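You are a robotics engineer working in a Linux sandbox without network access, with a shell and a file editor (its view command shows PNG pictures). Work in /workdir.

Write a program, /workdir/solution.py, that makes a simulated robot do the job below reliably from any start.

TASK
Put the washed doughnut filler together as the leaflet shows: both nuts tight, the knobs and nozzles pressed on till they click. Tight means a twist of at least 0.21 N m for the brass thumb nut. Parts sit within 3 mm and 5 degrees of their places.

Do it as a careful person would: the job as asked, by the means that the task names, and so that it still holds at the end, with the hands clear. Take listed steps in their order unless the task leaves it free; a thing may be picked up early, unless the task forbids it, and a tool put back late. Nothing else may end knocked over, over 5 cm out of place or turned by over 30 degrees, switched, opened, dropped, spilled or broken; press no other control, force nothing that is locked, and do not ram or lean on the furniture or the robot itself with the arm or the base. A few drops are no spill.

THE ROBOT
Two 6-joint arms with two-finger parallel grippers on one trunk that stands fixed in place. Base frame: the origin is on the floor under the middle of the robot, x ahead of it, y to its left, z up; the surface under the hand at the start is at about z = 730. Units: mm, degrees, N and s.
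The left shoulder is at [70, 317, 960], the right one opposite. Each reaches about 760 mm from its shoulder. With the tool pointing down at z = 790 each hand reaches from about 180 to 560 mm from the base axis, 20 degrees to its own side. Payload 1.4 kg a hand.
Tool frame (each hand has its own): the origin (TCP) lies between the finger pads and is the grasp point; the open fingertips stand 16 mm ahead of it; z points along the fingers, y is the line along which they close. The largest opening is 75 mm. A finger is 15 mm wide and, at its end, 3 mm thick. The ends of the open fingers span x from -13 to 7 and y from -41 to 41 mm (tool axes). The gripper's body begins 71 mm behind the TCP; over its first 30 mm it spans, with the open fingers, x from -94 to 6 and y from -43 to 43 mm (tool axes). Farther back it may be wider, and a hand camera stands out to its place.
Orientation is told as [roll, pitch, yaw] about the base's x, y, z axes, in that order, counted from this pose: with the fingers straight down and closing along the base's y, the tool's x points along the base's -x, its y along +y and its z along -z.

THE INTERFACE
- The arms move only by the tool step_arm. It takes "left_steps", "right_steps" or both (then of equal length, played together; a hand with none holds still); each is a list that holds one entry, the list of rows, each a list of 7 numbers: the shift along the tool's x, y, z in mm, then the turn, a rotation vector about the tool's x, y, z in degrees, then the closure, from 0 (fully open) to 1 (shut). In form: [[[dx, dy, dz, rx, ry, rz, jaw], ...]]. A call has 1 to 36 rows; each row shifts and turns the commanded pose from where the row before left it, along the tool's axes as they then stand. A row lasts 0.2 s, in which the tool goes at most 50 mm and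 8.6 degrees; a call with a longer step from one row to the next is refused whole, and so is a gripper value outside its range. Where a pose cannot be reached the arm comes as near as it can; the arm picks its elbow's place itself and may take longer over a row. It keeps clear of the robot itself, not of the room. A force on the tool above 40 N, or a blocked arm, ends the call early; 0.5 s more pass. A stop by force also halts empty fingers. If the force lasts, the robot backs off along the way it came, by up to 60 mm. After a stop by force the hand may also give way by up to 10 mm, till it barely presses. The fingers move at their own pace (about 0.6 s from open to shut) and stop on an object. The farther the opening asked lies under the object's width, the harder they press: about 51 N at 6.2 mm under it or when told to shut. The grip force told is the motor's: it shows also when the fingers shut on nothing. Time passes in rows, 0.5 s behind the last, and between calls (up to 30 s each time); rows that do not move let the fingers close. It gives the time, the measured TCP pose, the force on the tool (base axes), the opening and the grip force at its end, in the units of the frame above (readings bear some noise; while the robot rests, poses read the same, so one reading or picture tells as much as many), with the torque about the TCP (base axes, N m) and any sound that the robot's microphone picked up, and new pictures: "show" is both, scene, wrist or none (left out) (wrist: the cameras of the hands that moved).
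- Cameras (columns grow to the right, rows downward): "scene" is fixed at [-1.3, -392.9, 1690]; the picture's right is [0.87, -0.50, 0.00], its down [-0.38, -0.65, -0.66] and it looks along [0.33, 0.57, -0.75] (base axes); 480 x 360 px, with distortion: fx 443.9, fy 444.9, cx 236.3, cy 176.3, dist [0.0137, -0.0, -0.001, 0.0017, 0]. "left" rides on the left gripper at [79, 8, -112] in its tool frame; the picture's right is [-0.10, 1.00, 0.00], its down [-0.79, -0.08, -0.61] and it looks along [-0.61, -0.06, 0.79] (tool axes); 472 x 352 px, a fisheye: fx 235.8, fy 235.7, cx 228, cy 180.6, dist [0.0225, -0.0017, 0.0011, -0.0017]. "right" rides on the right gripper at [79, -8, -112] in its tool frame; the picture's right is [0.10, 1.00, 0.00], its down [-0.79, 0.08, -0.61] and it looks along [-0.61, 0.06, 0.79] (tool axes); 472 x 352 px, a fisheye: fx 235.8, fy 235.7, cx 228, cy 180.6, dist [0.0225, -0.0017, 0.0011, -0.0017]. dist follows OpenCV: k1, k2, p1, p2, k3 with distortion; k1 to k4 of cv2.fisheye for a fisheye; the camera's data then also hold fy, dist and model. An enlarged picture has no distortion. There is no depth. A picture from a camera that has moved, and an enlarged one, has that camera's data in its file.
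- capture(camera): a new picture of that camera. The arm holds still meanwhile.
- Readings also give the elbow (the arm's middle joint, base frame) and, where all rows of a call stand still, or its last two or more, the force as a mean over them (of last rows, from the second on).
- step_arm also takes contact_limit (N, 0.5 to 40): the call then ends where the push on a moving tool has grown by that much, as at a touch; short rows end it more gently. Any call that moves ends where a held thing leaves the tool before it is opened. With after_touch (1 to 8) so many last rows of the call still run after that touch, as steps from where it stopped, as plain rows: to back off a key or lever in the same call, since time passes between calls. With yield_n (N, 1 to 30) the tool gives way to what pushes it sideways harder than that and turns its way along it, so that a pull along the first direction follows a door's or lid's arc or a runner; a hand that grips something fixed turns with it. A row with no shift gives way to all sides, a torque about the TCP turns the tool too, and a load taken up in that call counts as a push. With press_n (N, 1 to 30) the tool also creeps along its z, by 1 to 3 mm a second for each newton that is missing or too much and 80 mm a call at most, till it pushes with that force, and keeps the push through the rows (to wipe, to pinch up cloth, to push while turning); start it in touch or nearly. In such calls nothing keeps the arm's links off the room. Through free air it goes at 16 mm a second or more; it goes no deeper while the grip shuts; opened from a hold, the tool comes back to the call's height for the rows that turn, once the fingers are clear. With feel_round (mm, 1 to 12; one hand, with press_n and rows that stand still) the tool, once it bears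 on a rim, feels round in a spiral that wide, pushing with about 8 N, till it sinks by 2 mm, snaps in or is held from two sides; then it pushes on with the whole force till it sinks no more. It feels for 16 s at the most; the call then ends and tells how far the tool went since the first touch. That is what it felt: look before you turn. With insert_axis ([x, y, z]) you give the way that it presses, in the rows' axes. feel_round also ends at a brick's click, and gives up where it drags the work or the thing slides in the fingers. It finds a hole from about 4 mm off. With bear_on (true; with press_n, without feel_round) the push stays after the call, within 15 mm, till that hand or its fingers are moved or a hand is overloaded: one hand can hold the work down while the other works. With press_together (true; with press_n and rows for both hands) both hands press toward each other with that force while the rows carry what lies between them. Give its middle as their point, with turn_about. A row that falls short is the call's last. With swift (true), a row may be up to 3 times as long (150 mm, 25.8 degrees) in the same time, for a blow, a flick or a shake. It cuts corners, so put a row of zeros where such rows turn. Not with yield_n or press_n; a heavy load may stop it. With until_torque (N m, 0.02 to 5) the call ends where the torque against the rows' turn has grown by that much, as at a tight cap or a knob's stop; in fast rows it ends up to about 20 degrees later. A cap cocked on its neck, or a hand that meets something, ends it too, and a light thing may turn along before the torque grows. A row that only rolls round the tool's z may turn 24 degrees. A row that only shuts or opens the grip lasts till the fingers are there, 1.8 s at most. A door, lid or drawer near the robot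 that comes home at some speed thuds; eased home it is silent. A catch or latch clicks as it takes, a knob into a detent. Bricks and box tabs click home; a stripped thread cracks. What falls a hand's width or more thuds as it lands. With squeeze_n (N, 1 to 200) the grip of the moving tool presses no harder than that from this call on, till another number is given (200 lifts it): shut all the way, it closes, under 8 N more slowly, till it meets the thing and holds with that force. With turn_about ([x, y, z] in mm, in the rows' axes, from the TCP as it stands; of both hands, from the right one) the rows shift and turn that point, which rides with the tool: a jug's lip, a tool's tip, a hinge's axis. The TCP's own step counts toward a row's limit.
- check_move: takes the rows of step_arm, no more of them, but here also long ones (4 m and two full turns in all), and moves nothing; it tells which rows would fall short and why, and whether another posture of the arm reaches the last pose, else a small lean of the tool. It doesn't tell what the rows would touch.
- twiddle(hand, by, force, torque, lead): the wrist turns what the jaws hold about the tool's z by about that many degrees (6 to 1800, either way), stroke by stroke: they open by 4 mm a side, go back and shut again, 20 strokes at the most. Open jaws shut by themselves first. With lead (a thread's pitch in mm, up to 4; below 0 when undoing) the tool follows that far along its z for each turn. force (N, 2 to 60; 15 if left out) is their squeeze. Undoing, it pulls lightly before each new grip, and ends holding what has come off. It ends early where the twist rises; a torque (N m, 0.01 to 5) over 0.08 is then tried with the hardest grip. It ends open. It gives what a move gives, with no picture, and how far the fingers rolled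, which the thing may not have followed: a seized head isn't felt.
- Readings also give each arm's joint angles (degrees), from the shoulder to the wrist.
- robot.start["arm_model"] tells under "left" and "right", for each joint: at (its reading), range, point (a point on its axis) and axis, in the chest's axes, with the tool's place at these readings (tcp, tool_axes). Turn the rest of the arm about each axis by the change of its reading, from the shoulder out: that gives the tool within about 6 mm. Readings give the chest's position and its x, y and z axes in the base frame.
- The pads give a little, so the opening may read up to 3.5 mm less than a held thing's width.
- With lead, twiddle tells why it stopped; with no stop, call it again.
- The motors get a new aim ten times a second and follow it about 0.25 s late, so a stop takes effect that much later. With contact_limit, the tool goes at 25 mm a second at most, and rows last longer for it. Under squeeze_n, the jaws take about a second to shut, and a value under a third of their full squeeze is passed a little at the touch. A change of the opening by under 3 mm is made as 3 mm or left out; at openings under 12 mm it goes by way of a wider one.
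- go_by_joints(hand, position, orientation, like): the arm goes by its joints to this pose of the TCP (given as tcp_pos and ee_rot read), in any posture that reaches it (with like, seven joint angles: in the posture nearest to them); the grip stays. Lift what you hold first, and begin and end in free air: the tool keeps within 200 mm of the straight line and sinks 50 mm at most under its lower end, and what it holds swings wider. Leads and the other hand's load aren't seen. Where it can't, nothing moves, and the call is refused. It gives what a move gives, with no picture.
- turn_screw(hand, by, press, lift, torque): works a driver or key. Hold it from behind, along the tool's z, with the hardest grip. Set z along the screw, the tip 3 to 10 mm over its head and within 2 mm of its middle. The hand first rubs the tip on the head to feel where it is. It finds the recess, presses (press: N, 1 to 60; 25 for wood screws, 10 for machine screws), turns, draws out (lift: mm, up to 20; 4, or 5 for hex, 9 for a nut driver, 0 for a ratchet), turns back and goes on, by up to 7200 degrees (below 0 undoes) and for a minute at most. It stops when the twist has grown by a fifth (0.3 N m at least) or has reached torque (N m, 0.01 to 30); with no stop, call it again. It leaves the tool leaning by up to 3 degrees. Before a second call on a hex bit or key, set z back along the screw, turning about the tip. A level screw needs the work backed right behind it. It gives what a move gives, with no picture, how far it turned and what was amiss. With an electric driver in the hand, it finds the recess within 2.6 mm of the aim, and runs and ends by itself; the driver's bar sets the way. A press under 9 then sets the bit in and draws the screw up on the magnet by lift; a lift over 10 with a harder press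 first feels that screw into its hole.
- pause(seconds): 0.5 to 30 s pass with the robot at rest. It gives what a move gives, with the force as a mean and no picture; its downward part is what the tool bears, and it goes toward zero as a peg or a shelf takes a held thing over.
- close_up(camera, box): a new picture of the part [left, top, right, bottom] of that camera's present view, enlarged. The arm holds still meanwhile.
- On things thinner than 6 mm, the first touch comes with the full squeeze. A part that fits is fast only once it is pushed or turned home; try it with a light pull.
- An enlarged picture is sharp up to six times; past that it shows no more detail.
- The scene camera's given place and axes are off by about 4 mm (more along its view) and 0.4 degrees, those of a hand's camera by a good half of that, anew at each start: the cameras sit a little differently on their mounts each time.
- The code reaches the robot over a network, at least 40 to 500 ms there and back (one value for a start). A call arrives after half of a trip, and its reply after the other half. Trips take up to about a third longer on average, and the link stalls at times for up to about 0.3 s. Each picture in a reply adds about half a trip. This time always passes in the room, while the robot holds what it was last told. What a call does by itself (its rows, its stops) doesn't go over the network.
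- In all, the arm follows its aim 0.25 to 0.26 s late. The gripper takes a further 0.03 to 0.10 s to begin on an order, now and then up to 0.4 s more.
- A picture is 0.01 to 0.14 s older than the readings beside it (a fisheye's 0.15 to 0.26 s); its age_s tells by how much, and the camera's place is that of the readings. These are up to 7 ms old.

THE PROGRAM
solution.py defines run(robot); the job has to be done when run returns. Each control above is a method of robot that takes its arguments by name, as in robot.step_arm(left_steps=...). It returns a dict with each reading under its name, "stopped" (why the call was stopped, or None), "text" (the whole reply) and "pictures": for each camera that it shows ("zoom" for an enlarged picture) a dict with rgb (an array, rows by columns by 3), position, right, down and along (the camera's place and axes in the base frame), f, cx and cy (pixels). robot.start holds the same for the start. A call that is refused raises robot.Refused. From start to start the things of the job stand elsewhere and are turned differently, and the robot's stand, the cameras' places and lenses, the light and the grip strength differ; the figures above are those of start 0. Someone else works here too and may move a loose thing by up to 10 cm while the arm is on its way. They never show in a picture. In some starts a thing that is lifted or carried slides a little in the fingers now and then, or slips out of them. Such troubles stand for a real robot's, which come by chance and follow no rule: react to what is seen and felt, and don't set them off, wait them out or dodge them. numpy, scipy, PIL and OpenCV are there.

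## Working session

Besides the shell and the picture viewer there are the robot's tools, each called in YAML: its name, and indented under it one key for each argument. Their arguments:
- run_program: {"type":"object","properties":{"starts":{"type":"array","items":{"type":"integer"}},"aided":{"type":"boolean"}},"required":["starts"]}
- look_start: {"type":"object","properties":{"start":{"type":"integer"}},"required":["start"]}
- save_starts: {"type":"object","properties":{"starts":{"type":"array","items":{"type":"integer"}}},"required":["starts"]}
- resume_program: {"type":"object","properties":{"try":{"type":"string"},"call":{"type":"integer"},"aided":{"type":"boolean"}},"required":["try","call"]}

Start 0 reads:
time_s: 0.0
left_tcp_pos: [155.7, 542.9, 1015.6]
left_ee_rot: [0.9, 0.9, 0.1]
left_contact_force: [0.6, -0.4, 0.1]
left_wrist_torque: [0.0, 0.02, 0.01]
left_grip_width: 75.0
left_finger_force: 0.0
left_joint angles: [-59.4, 1.9, 0.0, 94.7, 83.1, 91.2, -59.2]
left_elbow: [74.9, 325.0, 1224.0]
right_tcp_pos: [398.3, -297.9, 883.4]
right_ee_rot: [0.4, -0.2, 0.4]
right_contact_force: [-0.2, -0.4, 0.1]
right_wrist_torque: [-0.01, 0.03, 0.0]
right_grip_width: 75.0
right_finger_force: 0.1
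right_joint angles: [0.2, 27.0, 0.0, 93.2, 59.6, 89.6, -0.2]
right_elbow: [200.0, -299.9, 1195.1]
chest position: [0.1, 0.1, 960.0]
chest axes: [[1.0, 0.0, 0.0], [0.0, 1.0, 0.0], [0.0, 0.0, 1.0]]
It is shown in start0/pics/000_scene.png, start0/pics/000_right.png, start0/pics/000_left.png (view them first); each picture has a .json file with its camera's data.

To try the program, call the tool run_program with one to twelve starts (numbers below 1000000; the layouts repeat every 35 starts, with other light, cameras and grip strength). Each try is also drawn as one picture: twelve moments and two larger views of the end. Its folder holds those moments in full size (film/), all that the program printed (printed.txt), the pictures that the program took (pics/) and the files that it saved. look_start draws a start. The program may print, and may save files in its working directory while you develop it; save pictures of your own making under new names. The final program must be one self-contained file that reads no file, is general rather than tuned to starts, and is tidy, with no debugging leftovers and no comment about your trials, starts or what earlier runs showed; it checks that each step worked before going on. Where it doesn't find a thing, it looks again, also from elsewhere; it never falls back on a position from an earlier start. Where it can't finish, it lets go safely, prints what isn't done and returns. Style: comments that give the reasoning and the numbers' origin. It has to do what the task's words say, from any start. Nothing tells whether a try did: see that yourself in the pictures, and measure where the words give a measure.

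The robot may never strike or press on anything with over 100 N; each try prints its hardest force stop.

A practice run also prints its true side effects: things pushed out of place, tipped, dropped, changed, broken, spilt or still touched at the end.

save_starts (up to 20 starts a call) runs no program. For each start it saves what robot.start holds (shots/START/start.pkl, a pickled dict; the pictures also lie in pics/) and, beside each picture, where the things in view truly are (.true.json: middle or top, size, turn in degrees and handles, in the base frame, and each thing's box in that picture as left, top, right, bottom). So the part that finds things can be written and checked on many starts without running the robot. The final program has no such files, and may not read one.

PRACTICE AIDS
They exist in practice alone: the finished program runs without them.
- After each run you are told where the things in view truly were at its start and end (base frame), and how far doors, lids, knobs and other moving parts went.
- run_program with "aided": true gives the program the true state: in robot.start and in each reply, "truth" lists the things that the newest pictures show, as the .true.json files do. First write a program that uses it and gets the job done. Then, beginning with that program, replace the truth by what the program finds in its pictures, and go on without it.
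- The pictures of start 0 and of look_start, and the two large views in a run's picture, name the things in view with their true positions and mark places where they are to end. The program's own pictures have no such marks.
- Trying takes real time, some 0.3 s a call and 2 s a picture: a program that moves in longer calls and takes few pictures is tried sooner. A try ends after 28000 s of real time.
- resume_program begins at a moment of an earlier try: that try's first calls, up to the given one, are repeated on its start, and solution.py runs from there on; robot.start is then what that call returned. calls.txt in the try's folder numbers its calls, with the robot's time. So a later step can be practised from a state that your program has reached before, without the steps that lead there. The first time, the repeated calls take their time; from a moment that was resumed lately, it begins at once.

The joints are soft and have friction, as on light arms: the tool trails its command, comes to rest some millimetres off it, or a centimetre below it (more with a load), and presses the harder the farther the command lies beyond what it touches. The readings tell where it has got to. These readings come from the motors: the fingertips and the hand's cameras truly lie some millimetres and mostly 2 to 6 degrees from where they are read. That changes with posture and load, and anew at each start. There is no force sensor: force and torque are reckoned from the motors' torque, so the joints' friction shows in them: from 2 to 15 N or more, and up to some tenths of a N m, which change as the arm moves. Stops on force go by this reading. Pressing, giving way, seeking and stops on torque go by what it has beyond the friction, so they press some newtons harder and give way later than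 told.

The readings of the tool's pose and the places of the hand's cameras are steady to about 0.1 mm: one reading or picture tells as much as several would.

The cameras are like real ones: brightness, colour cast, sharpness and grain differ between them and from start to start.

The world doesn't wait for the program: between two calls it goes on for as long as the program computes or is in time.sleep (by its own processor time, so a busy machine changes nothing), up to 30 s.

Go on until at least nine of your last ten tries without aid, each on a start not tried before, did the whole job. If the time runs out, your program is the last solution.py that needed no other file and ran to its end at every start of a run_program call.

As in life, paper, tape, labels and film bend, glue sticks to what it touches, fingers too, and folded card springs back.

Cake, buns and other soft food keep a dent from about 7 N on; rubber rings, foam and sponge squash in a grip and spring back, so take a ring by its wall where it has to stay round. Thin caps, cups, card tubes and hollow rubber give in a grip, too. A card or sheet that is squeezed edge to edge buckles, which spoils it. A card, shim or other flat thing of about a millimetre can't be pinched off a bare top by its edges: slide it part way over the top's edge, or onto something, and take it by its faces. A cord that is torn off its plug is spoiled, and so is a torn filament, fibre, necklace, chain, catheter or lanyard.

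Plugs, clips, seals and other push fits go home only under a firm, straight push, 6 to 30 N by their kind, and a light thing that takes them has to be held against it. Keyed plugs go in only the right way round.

```bash
cd /workdir; ls -laR . | head -50; cat start0/pics/*.json; nproc; free -g; python3 -V
```

```text
.:
total 16
drwxr-xr-x  4 agent agent 4096 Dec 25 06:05 .
drwxr-xr-x 22 root  root  4096 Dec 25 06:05 ..
drwxr-xr-x  2 agent agent 4096 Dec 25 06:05 pics
drwxr-xr-x  3 agent agent 4096 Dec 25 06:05 start0

./pics:
total 8
drwxr-xr-x 2 agent agent 4096 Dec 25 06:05 .
drwxr-xr-x 4 agent agent 4096 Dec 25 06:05 ..

./start0:
total 12
drwxr-xr-x 3 agent agent 4096 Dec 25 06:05 .
drwxr-xr-x 4 agent agent 4096 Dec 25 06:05 ..
drwxr-xr-x 2 agent agent 4096 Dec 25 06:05 pics

./start0/pics:
total 708
drwxr-xr-x 2 agent agent   4096 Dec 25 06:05 .
drwxr-xr-x 3 agent agent   4096 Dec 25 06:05 ..
-rw-r--r-- 1 agent agent    272 Jan  1  1970 000_left.json
-rw-r--r-- 1 agent agent 208005 Jan  1  1970 000_left.png
-rw-r--r-- 1 agent agent    272 Jan  1  1970 000_right.json
-rw-r--r-- 1 agent agent 221421 Jan  1  1970 000_right.png
-rw-r--r-- 1 agent agent    271 Jan  1  1970 000_scene.json
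-rw-r--r-- 1 agent agent 269492 Jan  1  1970 000_scene.png
{"position": [78.6, 549.2, 1129.3], "right": [0.0946, 0.9954, 0.0134], "down": [0.7971, -0.0838, 0.598], "along": [0.5964, -0.0459, -0.8014], "f": 235.8, "cx": 228.0, "cy": 180.6, "fy": 235.7, "dist": [0.0225, -0.0017, 0.0011, -0.0017], "model": "fisheye", "age_s": 0.214}{"position": [319.1, -306.6, 995.5], "right": [-0.1046, 0.9945, 0.0063], "down": [0.7846, 0.0787, 0.6149], "along": [0.611, 0.0693, -0.7886], "f": 235.8, "cx": 228.0, "cy": 180.6, "fy": 235.7, "dist": [0.0225, -0.0017, 0.0011, -0.0017], "model": "fisheye", "age_s": 0.183}{"position": [-1.3, -392.9, 1690.0], "right": [0.8653, -0.5013, 0.0], "down": [-0.3755, -0.6482, -0.6625], "along": [0.3321, 0.5733, -0.7491], "f": 443.9, "cx": 236.3, "cy": 176.3, "fy": 444.9, "dist": [0.0137, -0.0, -0.001, 0.0017, 0], "model": "radial", "age_s": 0.033}2
               total        used        free      shared  buff/cache   available
Mem:               3           0           3           0           0           3
Swap:              0           0           0
Python 3.13.15
```

View /workdir/start0/pics/000_scene.png

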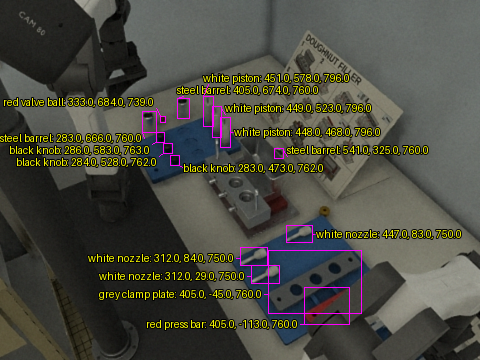

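View /workdir/start0/pics/000_right.png

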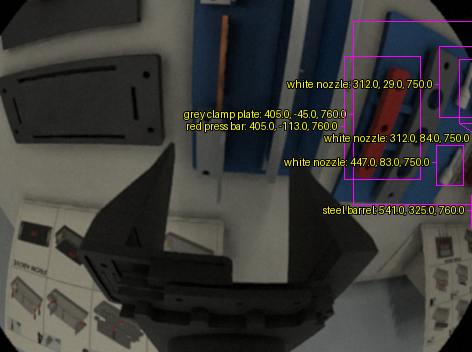

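View /workdir/start0/pics/000_left.png

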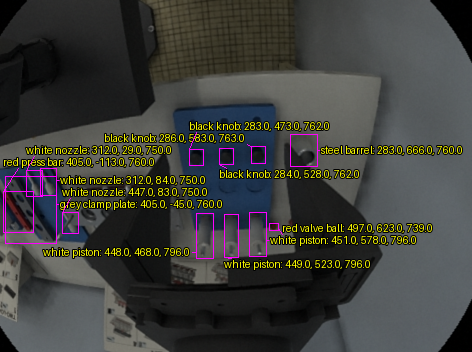

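save_starts:
  starts: [0,1,2,3,4,5,6,7,8,9,10,11,12,13,14,15,16,17,18,19]

```text
shots/0: start.pkl, pics/000_scene.true.json, pics/000_right.true.json, pics/000_left.true.json
shots/1: start.pkl, pics/000_scene.true.json, pics/000_right.true.json, pics/000_left.true.json
shots/2: start.pkl, pics/000_scene.true.json, pics/000_right.true.json, pics/000_left.true.json
shots/3: start.pkl, pics/000_scene.true.json, pics/000_right.true.json, pics/000_left.true.json
shots/4: start.pkl, pics/000_scene.true.json, pics/000_right.true.json, pics/000_left.true.json
shots/5: start.pkl, pics/000_scene.true.json, pics/000_right.true.json, pics/000_left.true.json
shots/6: start.pkl, pics/000_scene.true.json, pics/000_right.true.json, pics/000_left.true.json
shots/7: start.pkl, pics/000_scene.true.json, pics/000_right.true.json, pics/000_left.true.json
shots/8: start.pkl, pics/000_scene.true.json, pics/000_right.true.json, pics/000_left.true.json
shots/9: start.pkl, pics/000_scene.true.json, pics/000_right.true.json, pics/000_left.true.json
shots/10: start.pkl, pics/000_scene.true.json, pics/000_right.true.json, pics/000_left.true.json
shots/11: start.pkl, pics/000_scene.true.json, pics/000_right.true.json, pics/000_left.true.json
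shots/12: start.pkl, pics/000_scene.true.json, pics/000_right.true.json, pics/000_left.true.json
shots/13: start.pkl, pics/000_scene.true.json, pics/000_right.true.json, pics/000_left.true.json
shots/14: start.pkl, pics/000_scene.true.json, pics/000_right.true.json, pics/000_left.true.json
shots/15: start.pkl, pics/000_scene.true.json, pics/000_right.true.json, pics/000_left.true.json
shots/16: start.pkl, pics/000_scene.true.json, pics/000_right.true.json, pics/000_left.true.json
shots/17: start.pkl, pics/000_scene.true.json, pics/000_right.true.json, pics/000_left.true.json
shots/18: start.pkl, pics/000_scene.true.json, pics/000_right.true.json, pics/000_left.true.json
shots/19: start.pkl, pics/000_scene.true.json, pics/000_right.true.json, pics/000_left.true.json
```

look_start:
  start: 1

```text
time_s: 0.0
left_tcp_pos: [243.1, 355.0, 1013.6]
left_ee_rot: [0.3, 0.3, -0.3]
left_contact_force: [-0.2, -0.4, -0.7]
left_wrist_torque: [-0.04, 0.01, 0.01]
left_grip_width: 75.0
left_finger_force: 0.0
left_joint angles: [-13.3, -7.8, 0.0, 104.2, 83.8, 90.4, -13.7]
left_elbow: [44.9, 295.9, 1222.1]
right_tcp_pos: [398.5, -302.3, 883.2]
right_ee_rot: [-0.4, 0.0, -0.1]
right_contact_force: [0.1, -0.5, -0.4]
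right_wrist_torque: [0.01, -0.03, 0.01]
right_grip_width: 75.0
right_finger_force: 0.1
right_joint angles: [-0.2, 27.1, 0.0, 93.1, 59.8, 90.4, -0.1]
right_elbow: [199.9, -300.1, 1194.8]
chest position: [-0.1, -0.0, 960.0]
chest axes: [[1.0, 0.0, 0.0], [0.0, 1.0, 0.0], [0.0, 0.0, 1.0]]
pictures: runs/002_start1/pics/000_scene.png, runs/002_start1/pics/000_right.png, runs/002_start1/pics/000_left.png
```

```bash
cd /workdir; ls -R shots/0 runs; for c in scene left right; do echo $c; cat shots/0/pics/000_$c.true.json; echo; done; python3 -c "
import pickle
d=pickle.load(open('shots/0/start.pkl','rb'))
for k,v in d.items():
    if k=='pictures':
        for c,p in v.items(): print(c,{a:(b if a!='rgb' else b.shape) for a,b in p.items()})
    else: print(k,':',v)
"
```

```text
runs:
002_start1

runs/002_start1:
pics

runs/002_start1/pics:
000_left.json
000_left.png
000_right.json
000_right.png
000_scene.json
000_scene.png

shots/0:
pics
start.pkl

shots/0/pics:
000_left.json
000_left.png
000_left.true.json
000_right.json
000_right.png
000_right.true.json
000_scene.json
000_scene.png
000_scene.true.json
scene
{"time_s": 0.0, "things": [{"name": "red valve ball", "centre": [333.0, 684.0, 739.0], "size": [19.0, 19.0, 19.0], "yaw": 103.0, "tilt": 0, "foot_top_z": [730.0, 749.0], "box": [160, 116, 165, 122]}, {"name": "steel barrel", "centre": [405.0, 674.0, 760.0], "size": [36.0, 36.0, 60.0], "yaw": 5.0, "tilt": 0, "foot_top_z": [730.0, 790.0], "box": [177, 98, 189, 118]}, {"name": "white piston", "centre": [451.0, 578.0, 796.0], "size": [27.0, 27.0, 119.0], "yaw": -92.0, "tilt": 0, "foot_top_z": [736.0, 855.0], "box": [203, 96, 213, 126]}, {"name": "steel barrel", "centre": [541.0, 325.0, 760.0], "size": [36.0, 36.0, 60.0], "yaw": 101.0, "tilt": 0, "foot_top_z": [730.0, 790.0],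 "box": [274, 148, 283, 158]}, {"name": "white piston", "centre": [449.0, 523.0, 796.0], "size": [27.0, 27.0, 119.0], "yaw": -92.0, "tilt": 0, "foot_top_z": [736.0, 855.0], "box": [212, 106, 221, 137]}, {"name": "red valve ball", "centre": [497.0, 623.0, 739.0], "size": [19.0, 19.0, 19.0], "yaw": -59.0, "tilt": 0, "foot_top_z": [730.0, 749.0]}, {"name": "steel barrel", "centre": [283.0, 666.0, 760.0], "size": [36.0, 36.0, 60.0], "yaw": 23.0, "tilt": 0, "foot_top_z": [730.0, 790.0], "box": [142, 111, 156, 132]}, {"name": "white piston", "centre": [448.0, 468.0, 796.0], "size": [27.0, 27.0, 119.0], "yaw": -92.0, "tilt": 0, "foot_top_z": [736.0, 855.0], "box": [220, 117, 230, 147]}, {"name": "grey clamp plate", "centre": [405.0, -45.0, 760.0], "size": [236.0, 50.0, 12.0], "yaw": 0.0, "tilt": 0, "foot_top_z": [754.0, 766.0], "box": [268, 250, 361, 313]}, {"name": "red press bar", "centre": [405.0, -113.0, 760.0], "size": [150.0, 26.0, 12.0], "yaw": 0.0, "tilt": 0, "foot_top_z": [754.0, 766.0], "box": [304, 287, 349, 324]}, {"name": "black knob", "centre": [286.0, 583.0, 763.0], "size": [24.0, 24.0, 25.0], "yaw": -92.0, "tilt": 0, "foot_top_z": [750.0, 775.0], "box": [156, 132, 164, 142]}, {"name": "white nozzle", "centre": [312.0, 29.0, 750.0], "size": [22.0, 22.0, 70.0], "yaw": -90.0, "tilt": 90, "foot_top_z": [739.0, 761.0], "box": [251, 265, 279, 283]}, {"name": "black knob", "centre": [284.0, 528.0, 762.0], "size": [24.0, 24.0, 25.0], "yaw": -92.0, "tilt": 0, "foot_top_z": [750.0, 775.0], "box": [163, 143, 172, 153]}, {"name": "white nozzle", "centre": [312.0, 84.0, 750.0], "size": [22.0, 22.0, 70.0], "yaw": -90.0, "tilt": 90, "foot_top_z": [739.0, 761.0], "box": [240, 247, 267, 265]}, {"name": "black knob", "centre": [283.0, 473.0, 762.0], "size": [24.0, 24.0, 25.0], "yaw":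 -92.0, "tilt": 0, "foot_top_z": [750.0, 775.0], "box": [170, 155, 179, 165]}, {"name": "white nozzle", "centre": [447.0, 83.0, 750.0], "size": [22.0, 22.0, 70.0], "yaw": -90.0, "tilt": 90, "foot_top_z": [739.0, 761.0], "box": [286, 225, 312, 242]}]}
left
{"time_s": 0.0, "things": [{"name": "red valve ball", "centre": [333.0, 684.0, 739.0], "size": [19.0, 19.0, 19.0], "yaw": 103.0, "tilt": 0, "foot_top_z": [730.0, 749.0]}, {"name": "steel barrel", "centre": [405.0, 674.0, 760.0], "size": [36.0, 36.0, 60.0], "yaw": 5.0, "tilt": 0, "foot_top_z": [730.0, 790.0]}, {"name": "white piston", "centre": [451.0, 578.0, 796.0], "size": [27.0, 27.0, 119.0], "yaw": -92.0, "tilt": 0, "foot_top_z": [736.0, 855.0], "box": [249, 212, 266, 256]}, {"name": "steel barrel", "centre": [541.0, 325.0, 760.0], "size": [36.0, 36.0, 60.0], "yaw": 101.0, "tilt": 0, "foot_top_z": [730.0, 790.0]}, {"name": "white piston", "centre": [449.0, 523.0, 796.0], "size": [27.0, 27.0, 119.0], "yaw": -92.0, "tilt": 0, "foot_top_z": [736.0, 855.0], "box": [224, 214, 238, 257]}, {"name": "red valve ball", "centre": [497.0, 623.0, 739.0], "size": [19.0, 19.0, 19.0], "yaw": -59.0, "tilt": 0, "foot_top_z": [730.0, 749.0], "box": [269, 223, 278, 230]}, {"name": "steel barrel", "centre": [283.0, 666.0, 760.0], "size": [36.0, 36.0, 60.0], "yaw": 23.0, "tilt": 0, "foot_top_z": [730.0, 790.0], "box": [290, 134, 317, 166]}, {"name": "white piston", "centre": [448.0, 468.0, 796.0], "size": [27.0, 27.0, 119.0], "yaw": -92.0, "tilt": 0, "foot_top_z": [736.0, 855.0], "box": [196, 213, 213, 258]}, {"name": "grey clamp plate", "centre": [405.0, -45.0, 760.0], "size": [236.0, 50.0, 12.0], "yaw": 0.0, "tilt": 0, "foot_top_z": [754.0, 766.0], "box": [5, 176, 56, 243]}, {"name": "red press bar", "centre": [405.0, -113.0, 760.0], "size":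 [150.0, 26.0, 12.0], "yaw": 0.0, "tilt": 0, "foot_top_z": [754.0, 766.0], "box": [3, 191, 33, 232]}, {"name": "black knob", "centre": [286.0, 583.0, 763.0], "size": [24.0, 24.0, 25.0], "yaw": -92.0, "tilt": 0, "foot_top_z": [750.0, 775.0], "box": [251, 146, 265, 163]}, {"name": "white nozzle", "centre": [312.0, 29.0, 750.0], "size": [22.0, 22.0, 70.0], "yaw": -90.0, "tilt": 90, "foot_top_z": [739.0, 761.0], "box": [26, 170, 42, 196]}, {"name": "black knob", "centre": [284.0, 528.0, 762.0], "size": [24.0, 24.0, 25.0], "yaw": -92.0, "tilt": 0, "foot_top_z": [750.0, 775.0], "box": [219, 148, 233, 164]}, {"name": "white nozzle", "centre": [312.0, 84.0, 750.0], "size": [22.0, 22.0, 70.0], "yaw": -90.0, "tilt": 90, "foot_top_z": [739.0, 761.0], "box": [40, 168, 56, 195]}, {"name": "black knob", "centre": [283.0, 473.0, 762.0], "size": [24.0, 24.0, 25.0], "yaw": -92.0, "tilt": 0, "foot_top_z": [750.0, 775.0], "box": [189, 149, 203, 165]}, {"name": "white nozzle", "centre": [447.0, 83.0, 750.0], "size": [22.0, 22.0, 70.0], "yaw": -90.0, "tilt": 90, "foot_top_z": [739.0, 761.0], "box": [62, 212, 78, 233]}]}
right
{"time_s": 0.0, "things": [{"name": "red valve ball", "centre": [333.0, 684.0, 739.0], "size": [19.0, 19.0, 19.0], "yaw": 103.0, "tilt": 0, "foot_top_z": [730.0, 749.0]}, {"name": "steel barrel", "centre": [405.0, 674.0, 760.0], "size": [36.0, 36.0, 60.0], "yaw": 5.0, "tilt": 0, "foot_top_z": [730.0, 790.0]}, {"name": "white piston", "centre": [451.0, 578.0, 796.0], "size": [27.0, 27.0, 119.0], "yaw": -92.0, "tilt": 0, "foot_top_z": [736.0, 855.0]}, {"name": "steel barrel", "centre": [541.0, 325.0, 760.0], "size": [36.0, 36.0, 60.0], "yaw": 101.0, "tilt": 0, "foot_top_z": [730.0, 790.0], "box": [471, 195, 495, 227]}, {"name": "white piston", "centre": [449.0, 523.0, 796.0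], "size": [27.0, 27.0, 119.0], "yaw": -92.0, "tilt": 0, "foot_top_z": [736.0, 855.0]}, {"name": "red valve ball", "centre": [497.0, 623.0, 739.0], "size": [19.0, 19.0, 19.0], "yaw": -59.0, "tilt": 0, "foot_top_z": [730.0, 749.0]}, {"name": "steel barrel", "centre": [283.0, 666.0, 760.0], "size": [36.0, 36.0, 60.0], "yaw": 23.0, "tilt": 0, "foot_top_z": [730.0, 790.0]}, {"name": "white piston", "centre": [448.0, 468.0, 796.0], "size": [27.0, 27.0, 119.0], "yaw": -92.0, "tilt": 0, "foot_top_z": [736.0, 855.0]}, {"name": "grey clamp plate", "centre": [405.0, -45.0, 760.0], "size": [236.0, 50.0, 12.0], "yaw": 0.0, "tilt": 0, "foot_top_z": [754.0, 766.0], "box": [353, 21, 476, 204]}, {"name": "red press bar", "centre": [405.0, -113.0, 760.0], "size": [150.0, 26.0, 12.0], "yaw": 0.0, "tilt": 0, "foot_top_z": [754.0, 766.0], "box": [344, 56, 420, 179]}, {"name": "black knob", "centre": [286.0, 583.0, 763.0], "size": [24.0, 24.0, 25.0], "yaw": -92.0, "tilt": 0, "foot_top_z": [750.0, 775.0]}, {"name": "white nozzle", "centre": [312.0, 29.0, 750.0], "size": [22.0, 22.0, 70.0], "yaw": -90.0, "tilt": 90, "foot_top_z": [739.0, 761.0], "box": [439, 46, 486, 117]}, {"name": "black knob", "centre": [284.0, 528.0, 762.0], "size": [24.0, 24.0, 25.0], "yaw": -92.0, "tilt": 0, "foot_top_z": [750.0, 775.0]}, {"name": "white nozzle", "centre": [312.0, 84.0, 750.0], "size": [22.0, 22.0, 70.0], "yaw": -90.0, "tilt": 90, "foot_top_z": [739.0, 761.0], "box": [459, 59, 498, 123]}, {"name": "black knob", "centre": [283.0, 473.0, 762.0], "size": [24.0, 24.0, 25.0], "yaw": -92.0, "tilt": 0, "foot_top_z": [750.0, 775.0]}, {"name": "white nozzle", "centre": [447.0, 83.0, 750.0], "size": [22.0, 22.0, 70.0], "yaw": -90.0, "tilt": 90, "foot_top_z": [739.0, 761.0], "box": [436, 145, 463, 185]}]}
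stopped : None
text : time_s: 0.0
left_tcp_pos: [155.7, 542.9, 1015.6]
left_ee_rot: [0.9, 0.9, 0.1]
left_contact_force: [0.6, -0.4, 0.1]
left_wrist_torque: [0.0, 0.02, 0.01]
left_grip_width: 75.0
left_finger_force: 0.0
left_joint angles: [-59.4, 1.9, 0.0, 94.7, 83.1, 91.2, -59.2]
left_elbow: [74.9, 325.0, 1224.0]
right_tcp_pos: [398.3, -297.9, 883.4]
right_ee_rot: [0.4, -0.2, 0.4]
right_contact_force: [-0.2, -0.4, 0.1]
right_wrist_torque: [-0.01, 0.03, 0.0]
right_grip_width: 75.0
right_finger_force: 0.1
right_joint angles: [0.2, 27.0, 0.0, 93.2, 59.6, 89.6, -0.2]
right_elbow: [200.0, -299.9, 1195.1]
chest position: [0.1, 0.1, 960.0]
chest axes: [[1.0, 0.0, 0.0], [0.0, 1.0, 0.0], [0.0, 0.0, 1.0]]
time_s : 0.0
left_tcp_pos : [155.7, 542.9, 1015.6]
left_ee_rot : [0.9, 0.9, 0.1]
left_contact_force : [0.6, -0.4, 0.1]
left_wrist_torque : [0.0, 0.02, 0.01]
left_grip_width : 75.0
left_finger_force : 0.0
left_joint angles : [-59.4, 1.9, 0.0, 94.7, 83.1, 91.2, -59.2]
left_elbow : [74.9, 325.0, 1224.0]
right_tcp_pos : [398.3, -297.9, 883.4]
right_ee_rot : [0.4, -0.2, 0.4]
right_contact_force : [-0.2, -0.4, 0.1]
right_wrist_torque : [-0.01, 0.03, 0.0]
right_grip_width : 75.0
right_finger_force : 0.1
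right_joint angles : [0.2, 27.0, 0.0, 93.2, 59.6, 89.6, -0.2]
right_elbow : [200.0, -299.9, 1195.1]
chest position : [0.1, 0.1, 960.0]
chest axes : [[1.0, 0.0, 0.0], [0.0, 1.0, 0.0], [0.0, 0.0, 1.0]]
scene {'position': array([-1.300e+00, -3.929e+02,  1.690e+03]), 'right': array([ 0.8653, -0.5013,  0.    ]), 'down': array([-0.3755, -0.6482, -0.6625]), 'along': array([ 0.3321,  0.5733, -0.7491]), 'f': 443.9, 'cx': 236.3, 'cy': 176.3, 'fy': 444.9, 'dist': array([ 0.0137, -0.    , -0.001 ,  0.0017,  0.    ]), 'model': 'radial', 'age_s': 0.033, 'rgb': (360, 480, 3)}
right {'position': array([ 319.1, -306.6,  995.5]), 'right': array([-0.1046,  0.9945,  0.0063]), 'down': array([0.7846, 0.0787, 0.6149]), 'along': array([ 0.611 ,  0.0693, -0.7886]), 'f': 235.8, 'cx': 228.0, 'cy': 180.6, 'fy': 235.7, 'dist': array([ 0.0225, -0.0017,  0.0011, -0.0017]), 'model': 'fisheye', 'age_s': 0.183, 'rgb': (352, 472, 3)}
left {'position': array([  78.6,  549.2, 1129.3]), 'right': array([0.0946, 0.9954, 0.0134]), 'down': array([ 0.7971, -0.0838,  0.598 ]), 'along': array([ 0.5964, -0.0459, -0.8014]), 'f': 235.8, 'cx': 228.0, 'cy': 180.6, 'fy': 235.7, 'dist': array([ 0.0225, -0.0017,  0.0011, -0.0017]), 'model': 'fisheye', 'age_s': 0.214, 'rgb': (352, 472, 3)}
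arm_model : {'left': {'at': [-59.37, 1.92, 0.0, 94.71, 83.08, 91.24, -59.25], 'range': [[-148.0, 173.0], [-88.0, 118.0], [0.0, 0.0], [2.0, 175.0], [-88.0, 88.0], [2.0, 178.0], [-118.0, 118.0]], 'point': [[60.0, 300.0, -40.9], [70.2, 317.2, 0.0], [70.2, 317.2, 0.0], [74.7, 324.8, 263.9], [202.2, 540.2, 295.2], [222.5, 574.5, 221.4], [201.8, 541.1, 185.9]], 'axis': [[0.0, 0.0, -1.0], [-0.8605, 0.5095, 0.0], [0.0, 0.0, 0.0], [-0.8605, 0.5095, 0.0], [-0.8605, 0.5095, 0.0], [0.5095, 0.8605, 0.005], [0.0161, -0.0153, 0.9998]], 'slides': [False, False, False, False, False, False, False], 'tcp': [155.7, 543.0, 55.6], 'tool_axes': [[-0.9999, -0.0023, 0.016], [-0.0021, 0.9999, 0.0154], [-0.0161, 0.0153, -0.9998]]}, 'right': {'at': [0.19, 26.98, 0.0, 93.19, 59.65, 89.6, -0.17], 'range': [[-148.0, 173.0], [-88.0, 118.0], [0.0, 0.0], [2.0, 175.0], [-88.0, 88.0], [2.0, 178.0], [-118.0, 118.0]], 'point': [[60.0, -300.0, -40.9], [80.0, -299.9, 0.0], [80.0, -299.9, 0.0], [199.8, -299.5, 235.3], [441.7, -298.7, 164.0], [481.5, -298.6, 90.2], [442.1, -298.5, 54.7]], 'axis': [[0.0, 0.0, 1.0], [-0.0034, 1.0, 0.0], [0.0, 0.0, 0.0], [-0.0034, 1.0, 0.0], [-0.0034, 1.0, 0.0], [-1.0, -0.0034, -0.0032], [0.0032, 0.0069, -1.0]], 'slides': [False, False, False, False, False, False, False], 'tcp': [398.5, -297.8, -76.4], 'tool_axes': [[-1.0, -0.0064, -0.0033], [-0.0064, 1.0, 0.0069], [0.0032, 0.0069, -1.0]]}}
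```

View /workdir/runs/002_start1/pics/000_scene.png

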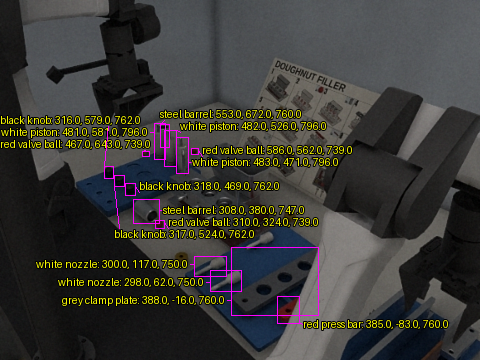

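```bash
cd /workdir; mkdir -p tmp; cat > tools.py <<'E'
import pickle, numpy as np, cv2, json, glob
from PIL import Image
def sheet(files, out, cols=3, scale=1.0, gain=1.0):
    ims=[np.asarray(Image.open(f).convert('RGB')) if isinstance(f,str) else f for f in files]
    ims=[cv2.resize(i,None,fx=scale,fy=scale,interpolation=cv2.INTER_CUBIC) for i in ims]
    h=max(i.shape[0] for i in ims); w=max(i.shape[1] for i in ims)
    rows=(len(ims)+cols-1)//cols
    S=np.zeros((rows*h,cols*w,3),np.uint8)
    for k,i in enumerate(ims):
        S[k//cols*h:k//cols*h+i.shape[0],k%cols*w:k%cols*w+i.shape[1]]=np.clip(i.astype(float)*gain,0,255)
    Image.fromarray(S).save(out)
E
python3 -c "
from tools import *
sheet([f'shots/{i}/pics/000_scene.png' for i in range(12)],'tmp/s.png',cols=4,gain=1.5)
for i in range(20):
    d=pickle.load(open(f'shots/{i}/start.pkl','rb'))
    p=d['pictures']['scene']
    print(i,p['position'],p['along'],p['f'],d['left_tcp_pos'],d['right_tcp_pos'])
"
cat > solution.py <<'E'
import numpy as np
def run(robot):
    robot.close_up(camera='scene', box=[270,20,410,200])
    robot.close_up(camera='scene', box=[290,30,370,90])
    robot.close_up(camera='scene', box=[280,70,360,130])
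    robot.close_up(camera='scene', box=[310,110,390,170])
    robot.close_up(camera='scene', box=[190,150,310,240])
    robot.close_up(camera='scene', box=[130,90,250,180])
    robot.close_up(camera='scene', box=[230,200,390,320])
E
```

```text
0 [-1.300e+00 -3.929e+02  1.690e+03] [ 0.3321  0.5733 -0.7491] 443.9 [155.7, 542.9, 1015.6] [398.3, -297.9, 883.4]
1 [-156.8 -509.  1447.6] [ 0.5509  0.6441 -0.5307] 487.8 [243.1, 355.0, 1013.6] [398.5, -302.3, 883.2]
2 [-168.2 -404.9 1511.4] [ 0.591   0.5253 -0.6122] 462.5 [235.1, 357.3, 1014.4] [401.3, -303.1, 883.6]
3 [  17.7 -325.8 1715.3] [ 0.3407  0.5045 -0.7933] 415.8 [157.8, 539.7, 1014.1] [397.4, -302.4, 883.2]
4 [ 122.1  421.5 1877. ] [ 0.2381 -0.1973 -0.951 ] 411.5 [156.0, 541.8, 1014.1] [398.6, -298.6, 883.3]
5 [ 103.3   22.5 1947.2] [ 0.1489  0.2121 -0.9658] 387.6 [284.7, 438.8, 1014.4] [399.7, -302.6, 883.4]
6 [  72.2 -421.8 1631.4] [ 0.3137  0.6262 -0.7137] 488.5 [270.5, 414.5, 1014.3] [399.6, -302.5, 883.7]
7 [ 182.2  134.6 1870.7] [ 0.1897 -0.0143 -0.9817] 434.9 [274.3, 368.9, 1014.2] [400.0, -302.3, 888.5]
8 [  -6.5 -434.4 1617.7] [ 0.3343  0.5919 -0.7334] 410.4 [160.0, 548.8, 1010.1] [398.7, -301.9, 883.5]
9 [ 162.1  -87.2 1842.3] [ 0.2967  0.21   -0.9316] 438.3 [264.3, 293.1, 1014.2] [398.8, -302.4, 882.9]
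10 [  -5.1 -545.9 1514.3] [ 0.3515  0.6909 -0.6318] 427.7 [157.6, 542.6, 1015.5] [398.3, -301.0, 883.2]
11 [ -89.9 -424.1 1530.8] [ 0.5082  0.5526 -0.6606] 438.6 [169.3, 536.8, 1015.2] [391.5, -297.5, 884.5]
12 [ -35.6 -490.5 1536. ] [ 0.4115  0.6354 -0.6533] 433.5 [158.5, 544.0, 1013.8] [398.6, -302.3, 883.4]
13 [ -60.6 -353.2 1681.2] [ 0.433  0.537 -0.724] 446.6 [159.2, 545.6, 1016.0] [398.3, -301.6, 883.3]
14 [ -35.2  205.4 1852. ] [ 0.3857 -0.0271 -0.9222] 428.5 [157.4, 539.6, 1015.0] [399.1, -302.1, 883.6]
15 [-165.1 -414.8 1585.5] [ 0.4759  0.5804 -0.6608] 415.0 [216.8, 329.1, 1014.2] [399.9, -302.5, 883.3]
16 [ -67.  -460.7 1549.3] [ 0.4998  0.5729 -0.6496] 466.9 [237.9, 315.6, 1014.1] [399.5, -302.1, 883.6]
17 [-169.3 -343.9 1611.4] [ 0.4703  0.5668 -0.6765] 488.3 [252.6, 392.4, 1014.7] [397.6, -302.0, 883.5]
18 [ -490.9 -1354.9  2335.1] [ 0.3371  0.6927 -0.6376] 488.5 [279.5, 369.4, 1014.6] [398.9, -301.0, 883.0]
19 [ -63.6 -515.9 1500.6] [ 0.4432  0.6586 -0.6082] 451.9 [158.7, 544.8, 1013.8] [400.8, -301.9, 880.9]
```

View /workdir/tmp/s.png

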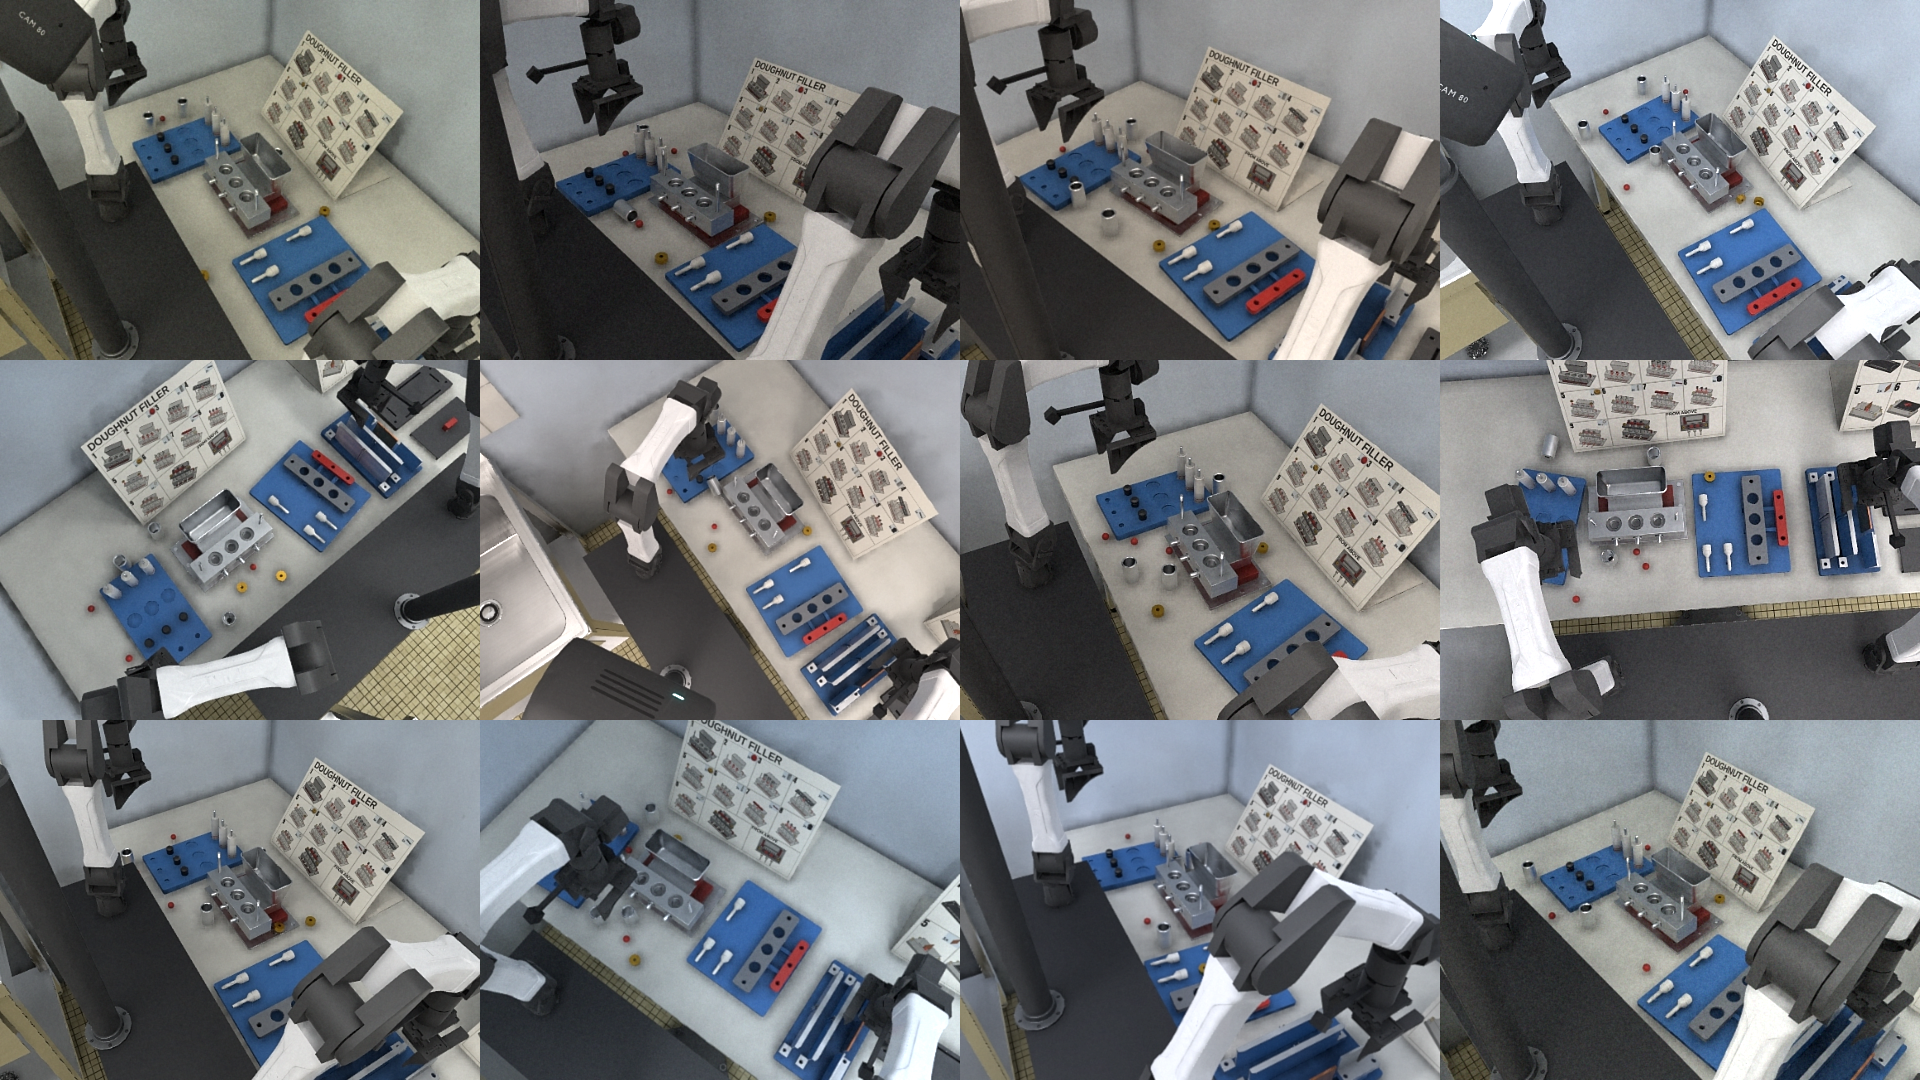

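run_program:
  starts: [0]

```text
start 0: the program ran to its end; ended at 4 s after 7 calls; force stops 0; side effects: none; picture: runs/003_start0/film.png
truly, at the start (base frame, mm): red valve ball middle [333.0, 684.0, 739.0], turned 103.0 degrees; steel barrel middle [405.0, 674.0, 760.0], turned 5.0 degrees; white piston middle [451.0, 578.0, 796.0], turned -92.0 degrees; steel barrel middle [541.0, 325.0, 760.0], turned 101.0 degrees; white piston middle [449.0, 523.0, 796.0], turned -92.0 degrees; red valve ball middle [497.0, 623.0, 739.0], turned -59.0 degrees; steel barrel middle [283.0, 666.0, 760.0], turned 23.0 degrees; white piston middle [448.0, 468.0, 796.0], turned -92.0 degrees; grey clamp plate middle [405.0, -45.0, 760.0], turned 0.0 degrees; red press bar middle [405.0, -113.0, 760.0], turned 0.0 degrees; black knob middle [286.0, 583.0, 763.0], turned -92.0 degrees; white nozzle middle [312.0, 29.0, 750.0], turned -90.0 degrees; black knob middle [284.0, 528.0, 762.0], turned -92.0 degrees; white nozzle middle [312.0, 84.0, 750.0], turned -90.0 degrees; black knob middle [283.0, 473.0, 762.0], turned -92.0 degrees; white nozzle middle [447.0, 83.0, 750.0], turned -90.0 degrees
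truly, at the end (base frame, mm): red valve ball middle [333.0, 684.0, 739.0], turned 103.0 degrees; steel barrel middle [405.0, 674.0, 760.0], turned 5.0 degrees; white piston middle [451.0, 578.0, 796.0], turned -92.0 degrees; steel barrel middle [541.0, 325.0, 760.0], turned 101.0 degrees; white piston middle [449.0, 523.0, 796.0], turned -92.0 degrees; red valve ball middle [497.0, 623.0, 739.0], turned -59.0 degrees; steel barrel middle [283.0, 666.0, 760.0], turned 23.0 degrees; white piston middle [448.0, 468.0, 796.0], turned -92.0 degrees; grey clamp plate middle [405.0, -45.0, 760.0], turned 0.0 degrees; red press bar middle [405.0, -113.0, 760.0], turned 0.0 degrees; black knob middle [286.0, 583.0, 763.0], turned -92.0 degrees; white nozzle middle [312.0, 29.0, 750.0], turned -90.0 degrees; black knob middle [284.0, 528.0, 762.0], turned -92.0 degrees; white nozzle middle [312.0, 84.0, 750.0], turned -90.0 degrees; black knob middle [283.0, 473.0, 762.0], turned -92.0 degrees; white nozzle middle [447.0, 83.0, 750.0], turned -90.0 degrees
```

```bash
cd /workdir; ls -R runs/003_start0; cat runs/003_start0/calls.txt; cat runs/003_start0/pics/001*.json; python3 -c "
from tools import *
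fs=sorted(glob.glob('runs/003_start0/pics/*zoom*.png'))
print([Image.open(f).size for f in fs])
sheet(fs[:4],'tmp/s.png',cols=2,gain=1.6)
sheet(fs[4:],'tmp/s2.png',cols=2,gain=1.6)
"
```

```text
runs/003_start0:
calls.txt
film
film.png
pics
printed.txt
solution.py

runs/003_start0/film:
00_0s.png
01_0s.png
02_0s.png
03_0s.png
04_0s.png
05_0s.png
06_4s.png
07_4s.png
08_4s.png
09_4s.png
10_4s.png
11_4s.png

runs/003_start0/pics:
000_left.json
000_left.png
000_right.json
000_right.png
000_scene.json
000_scene.png
001_zoom.json
001_zoom.png
002_zoom.json
002_zoom.png
003_zoom.json
003_zoom.png
004_zoom.json
004_zoom.png
005_zoom.json
005_zoom.png
006_zoom.json
006_zoom.png
007_zoom.json
007_zoom.png
1 0.2 s close_up
2 0.8 s close_up
3 1.5 s close_up
4 2.1 s close_up
5 2.7 s close_up
6 3.3 s close_up
7 3.9 s close_up
{"position": [-1.3, -392.9, 1690.0], "right": [0.8653, -0.5013, 0.0], "down": [-0.3755, -0.6482, -0.6625], "along": [0.3321, 0.5733, -0.7491], "f": 888.5, "cx": 33.2, "cy": 311.0, "age_s": 0.049}[(480, 358), (480, 358), (480, 358), (480, 358), (480, 358), (480, 358), (480, 358)]
```

View /workdir/tmp/s.png

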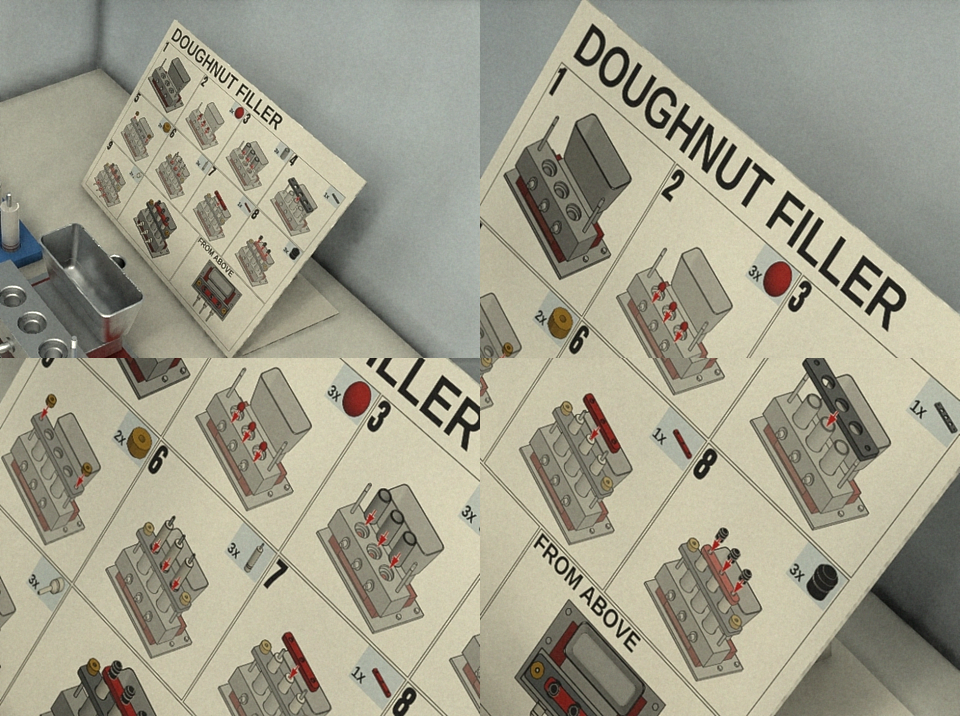

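View /workdir/tmp/s2.png

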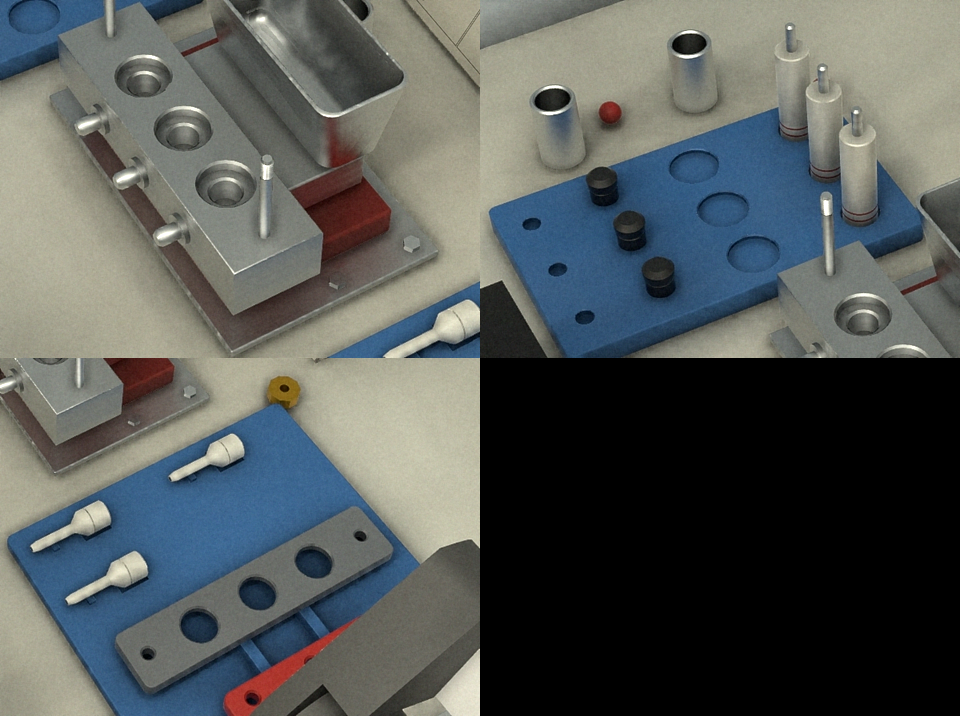

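View /workdir/runs/003_start0/film.png

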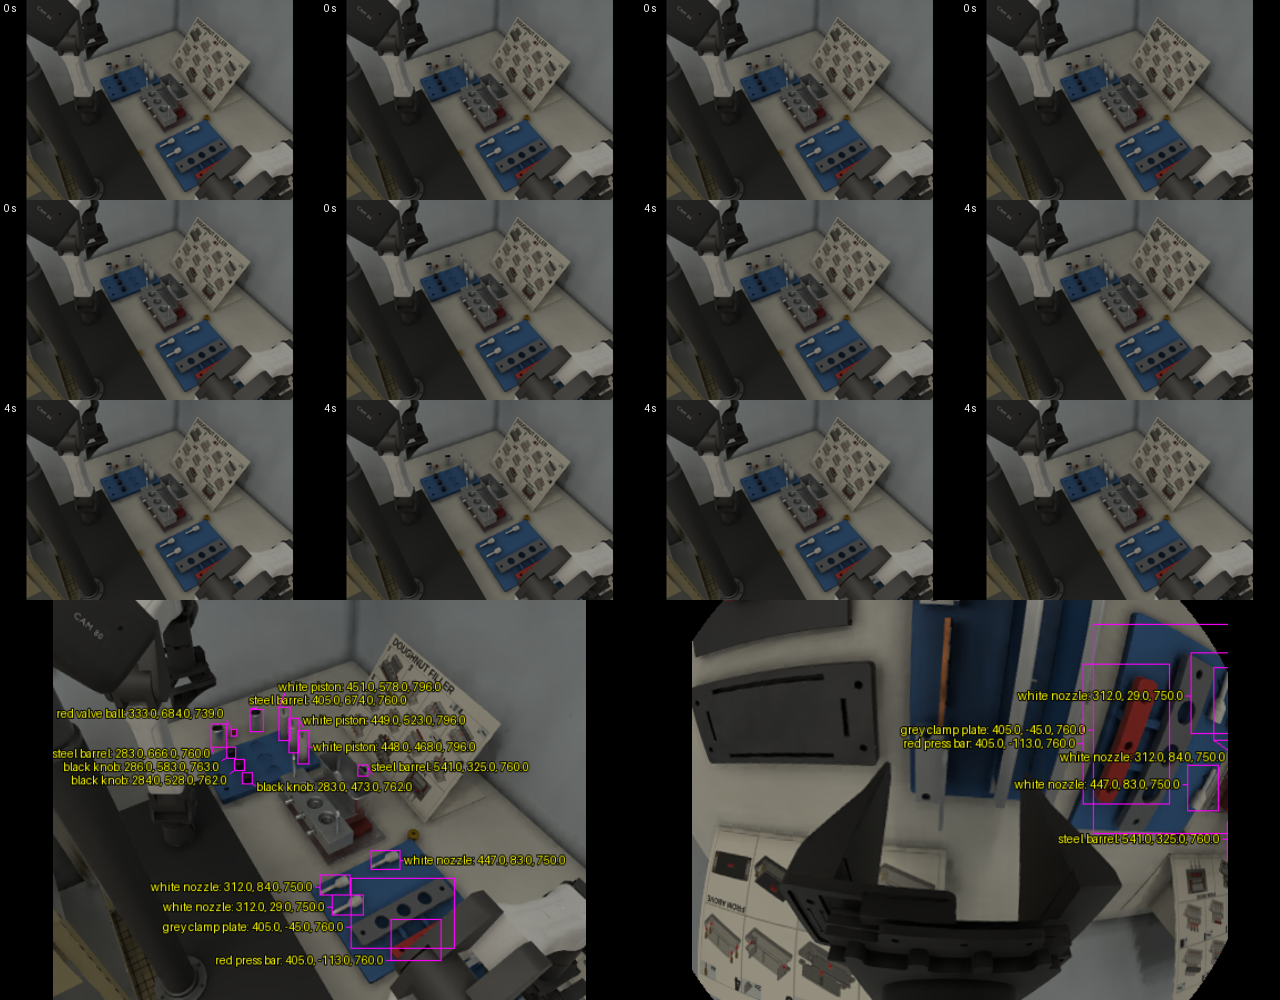

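save_starts:
  starts: [35,36,37,38,39,40,41,42,43,44,45,46,47,48,49,50,51,52,53,54]

```text
shots/35: start.pkl, pics/000_scene.true.json, pics/000_right.true.json, pics/000_left.true.json
shots/36: start.pkl, pics/000_scene.true.json, pics/000_right.true.json, pics/000_left.true.json
shots/37: start.pkl, pics/000_scene.true.json, pics/000_right.true.json, pics/000_left.true.json
shots/38: start.pkl, pics/000_scene.true.json, pics/000_right.true.json, pics/000_left.true.json
shots/39: start.pkl, pics/000_scene.true.json, pics/000_right.true.json, pics/000_left.true.json
shots/40: start.pkl, pics/000_scene.true.json, pics/000_right.true.json, pics/000_left.true.json
shots/41: start.pkl, pics/000_scene.true.json, pics/000_right.true.json, pics/000_left.true.json
shots/42: start.pkl, pics/000_scene.true.json, pics/000_right.true.json, pics/000_left.true.json
shots/43: start.pkl, pics/000_scene.true.json, pics/000_right.true.json, pics/000_left.true.json
shots/44: start.pkl, pics/000_scene.true.json, pics/000_right.true.json, pics/000_left.true.json
shots/45: start.pkl, pics/000_scene.true.json, pics/000_right.true.json, pics/000_left.true.json
shots/46: start.pkl, pics/000_scene.true.json, pics/000_right.true.json, pics/000_left.true.json
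shots/47: start.pkl, pics/000_scene.true.json, pics/000_right.true.json, pics/000_left.true.json
shots/48: start.pkl, pics/000_scene.true.json, pics/000_right.true.json, pics/000_left.true.json
shots/49: start.pkl, pics/000_scene.true.json, pics/000_right.true.json, pics/000_left.true.json
shots/50: start.pkl, pics/000_scene.true.json, pics/000_right.true.json, pics/000_left.true.json
shots/51: start.pkl, pics/000_scene.true.json, pics/000_right.true.json, pics/000_left.true.json
shots/52: start.pkl, pics/000_scene.true.json, pics/000_right.true.json, pics/000_left.true.json
shots/53: start.pkl, pics/000_scene.true.json, pics/000_right.true.json, pics/000_left.true.json
shots/54: start.pkl, pics/000_scene.true.json, pics/000_right.true.json, pics/000_left.true.json
```

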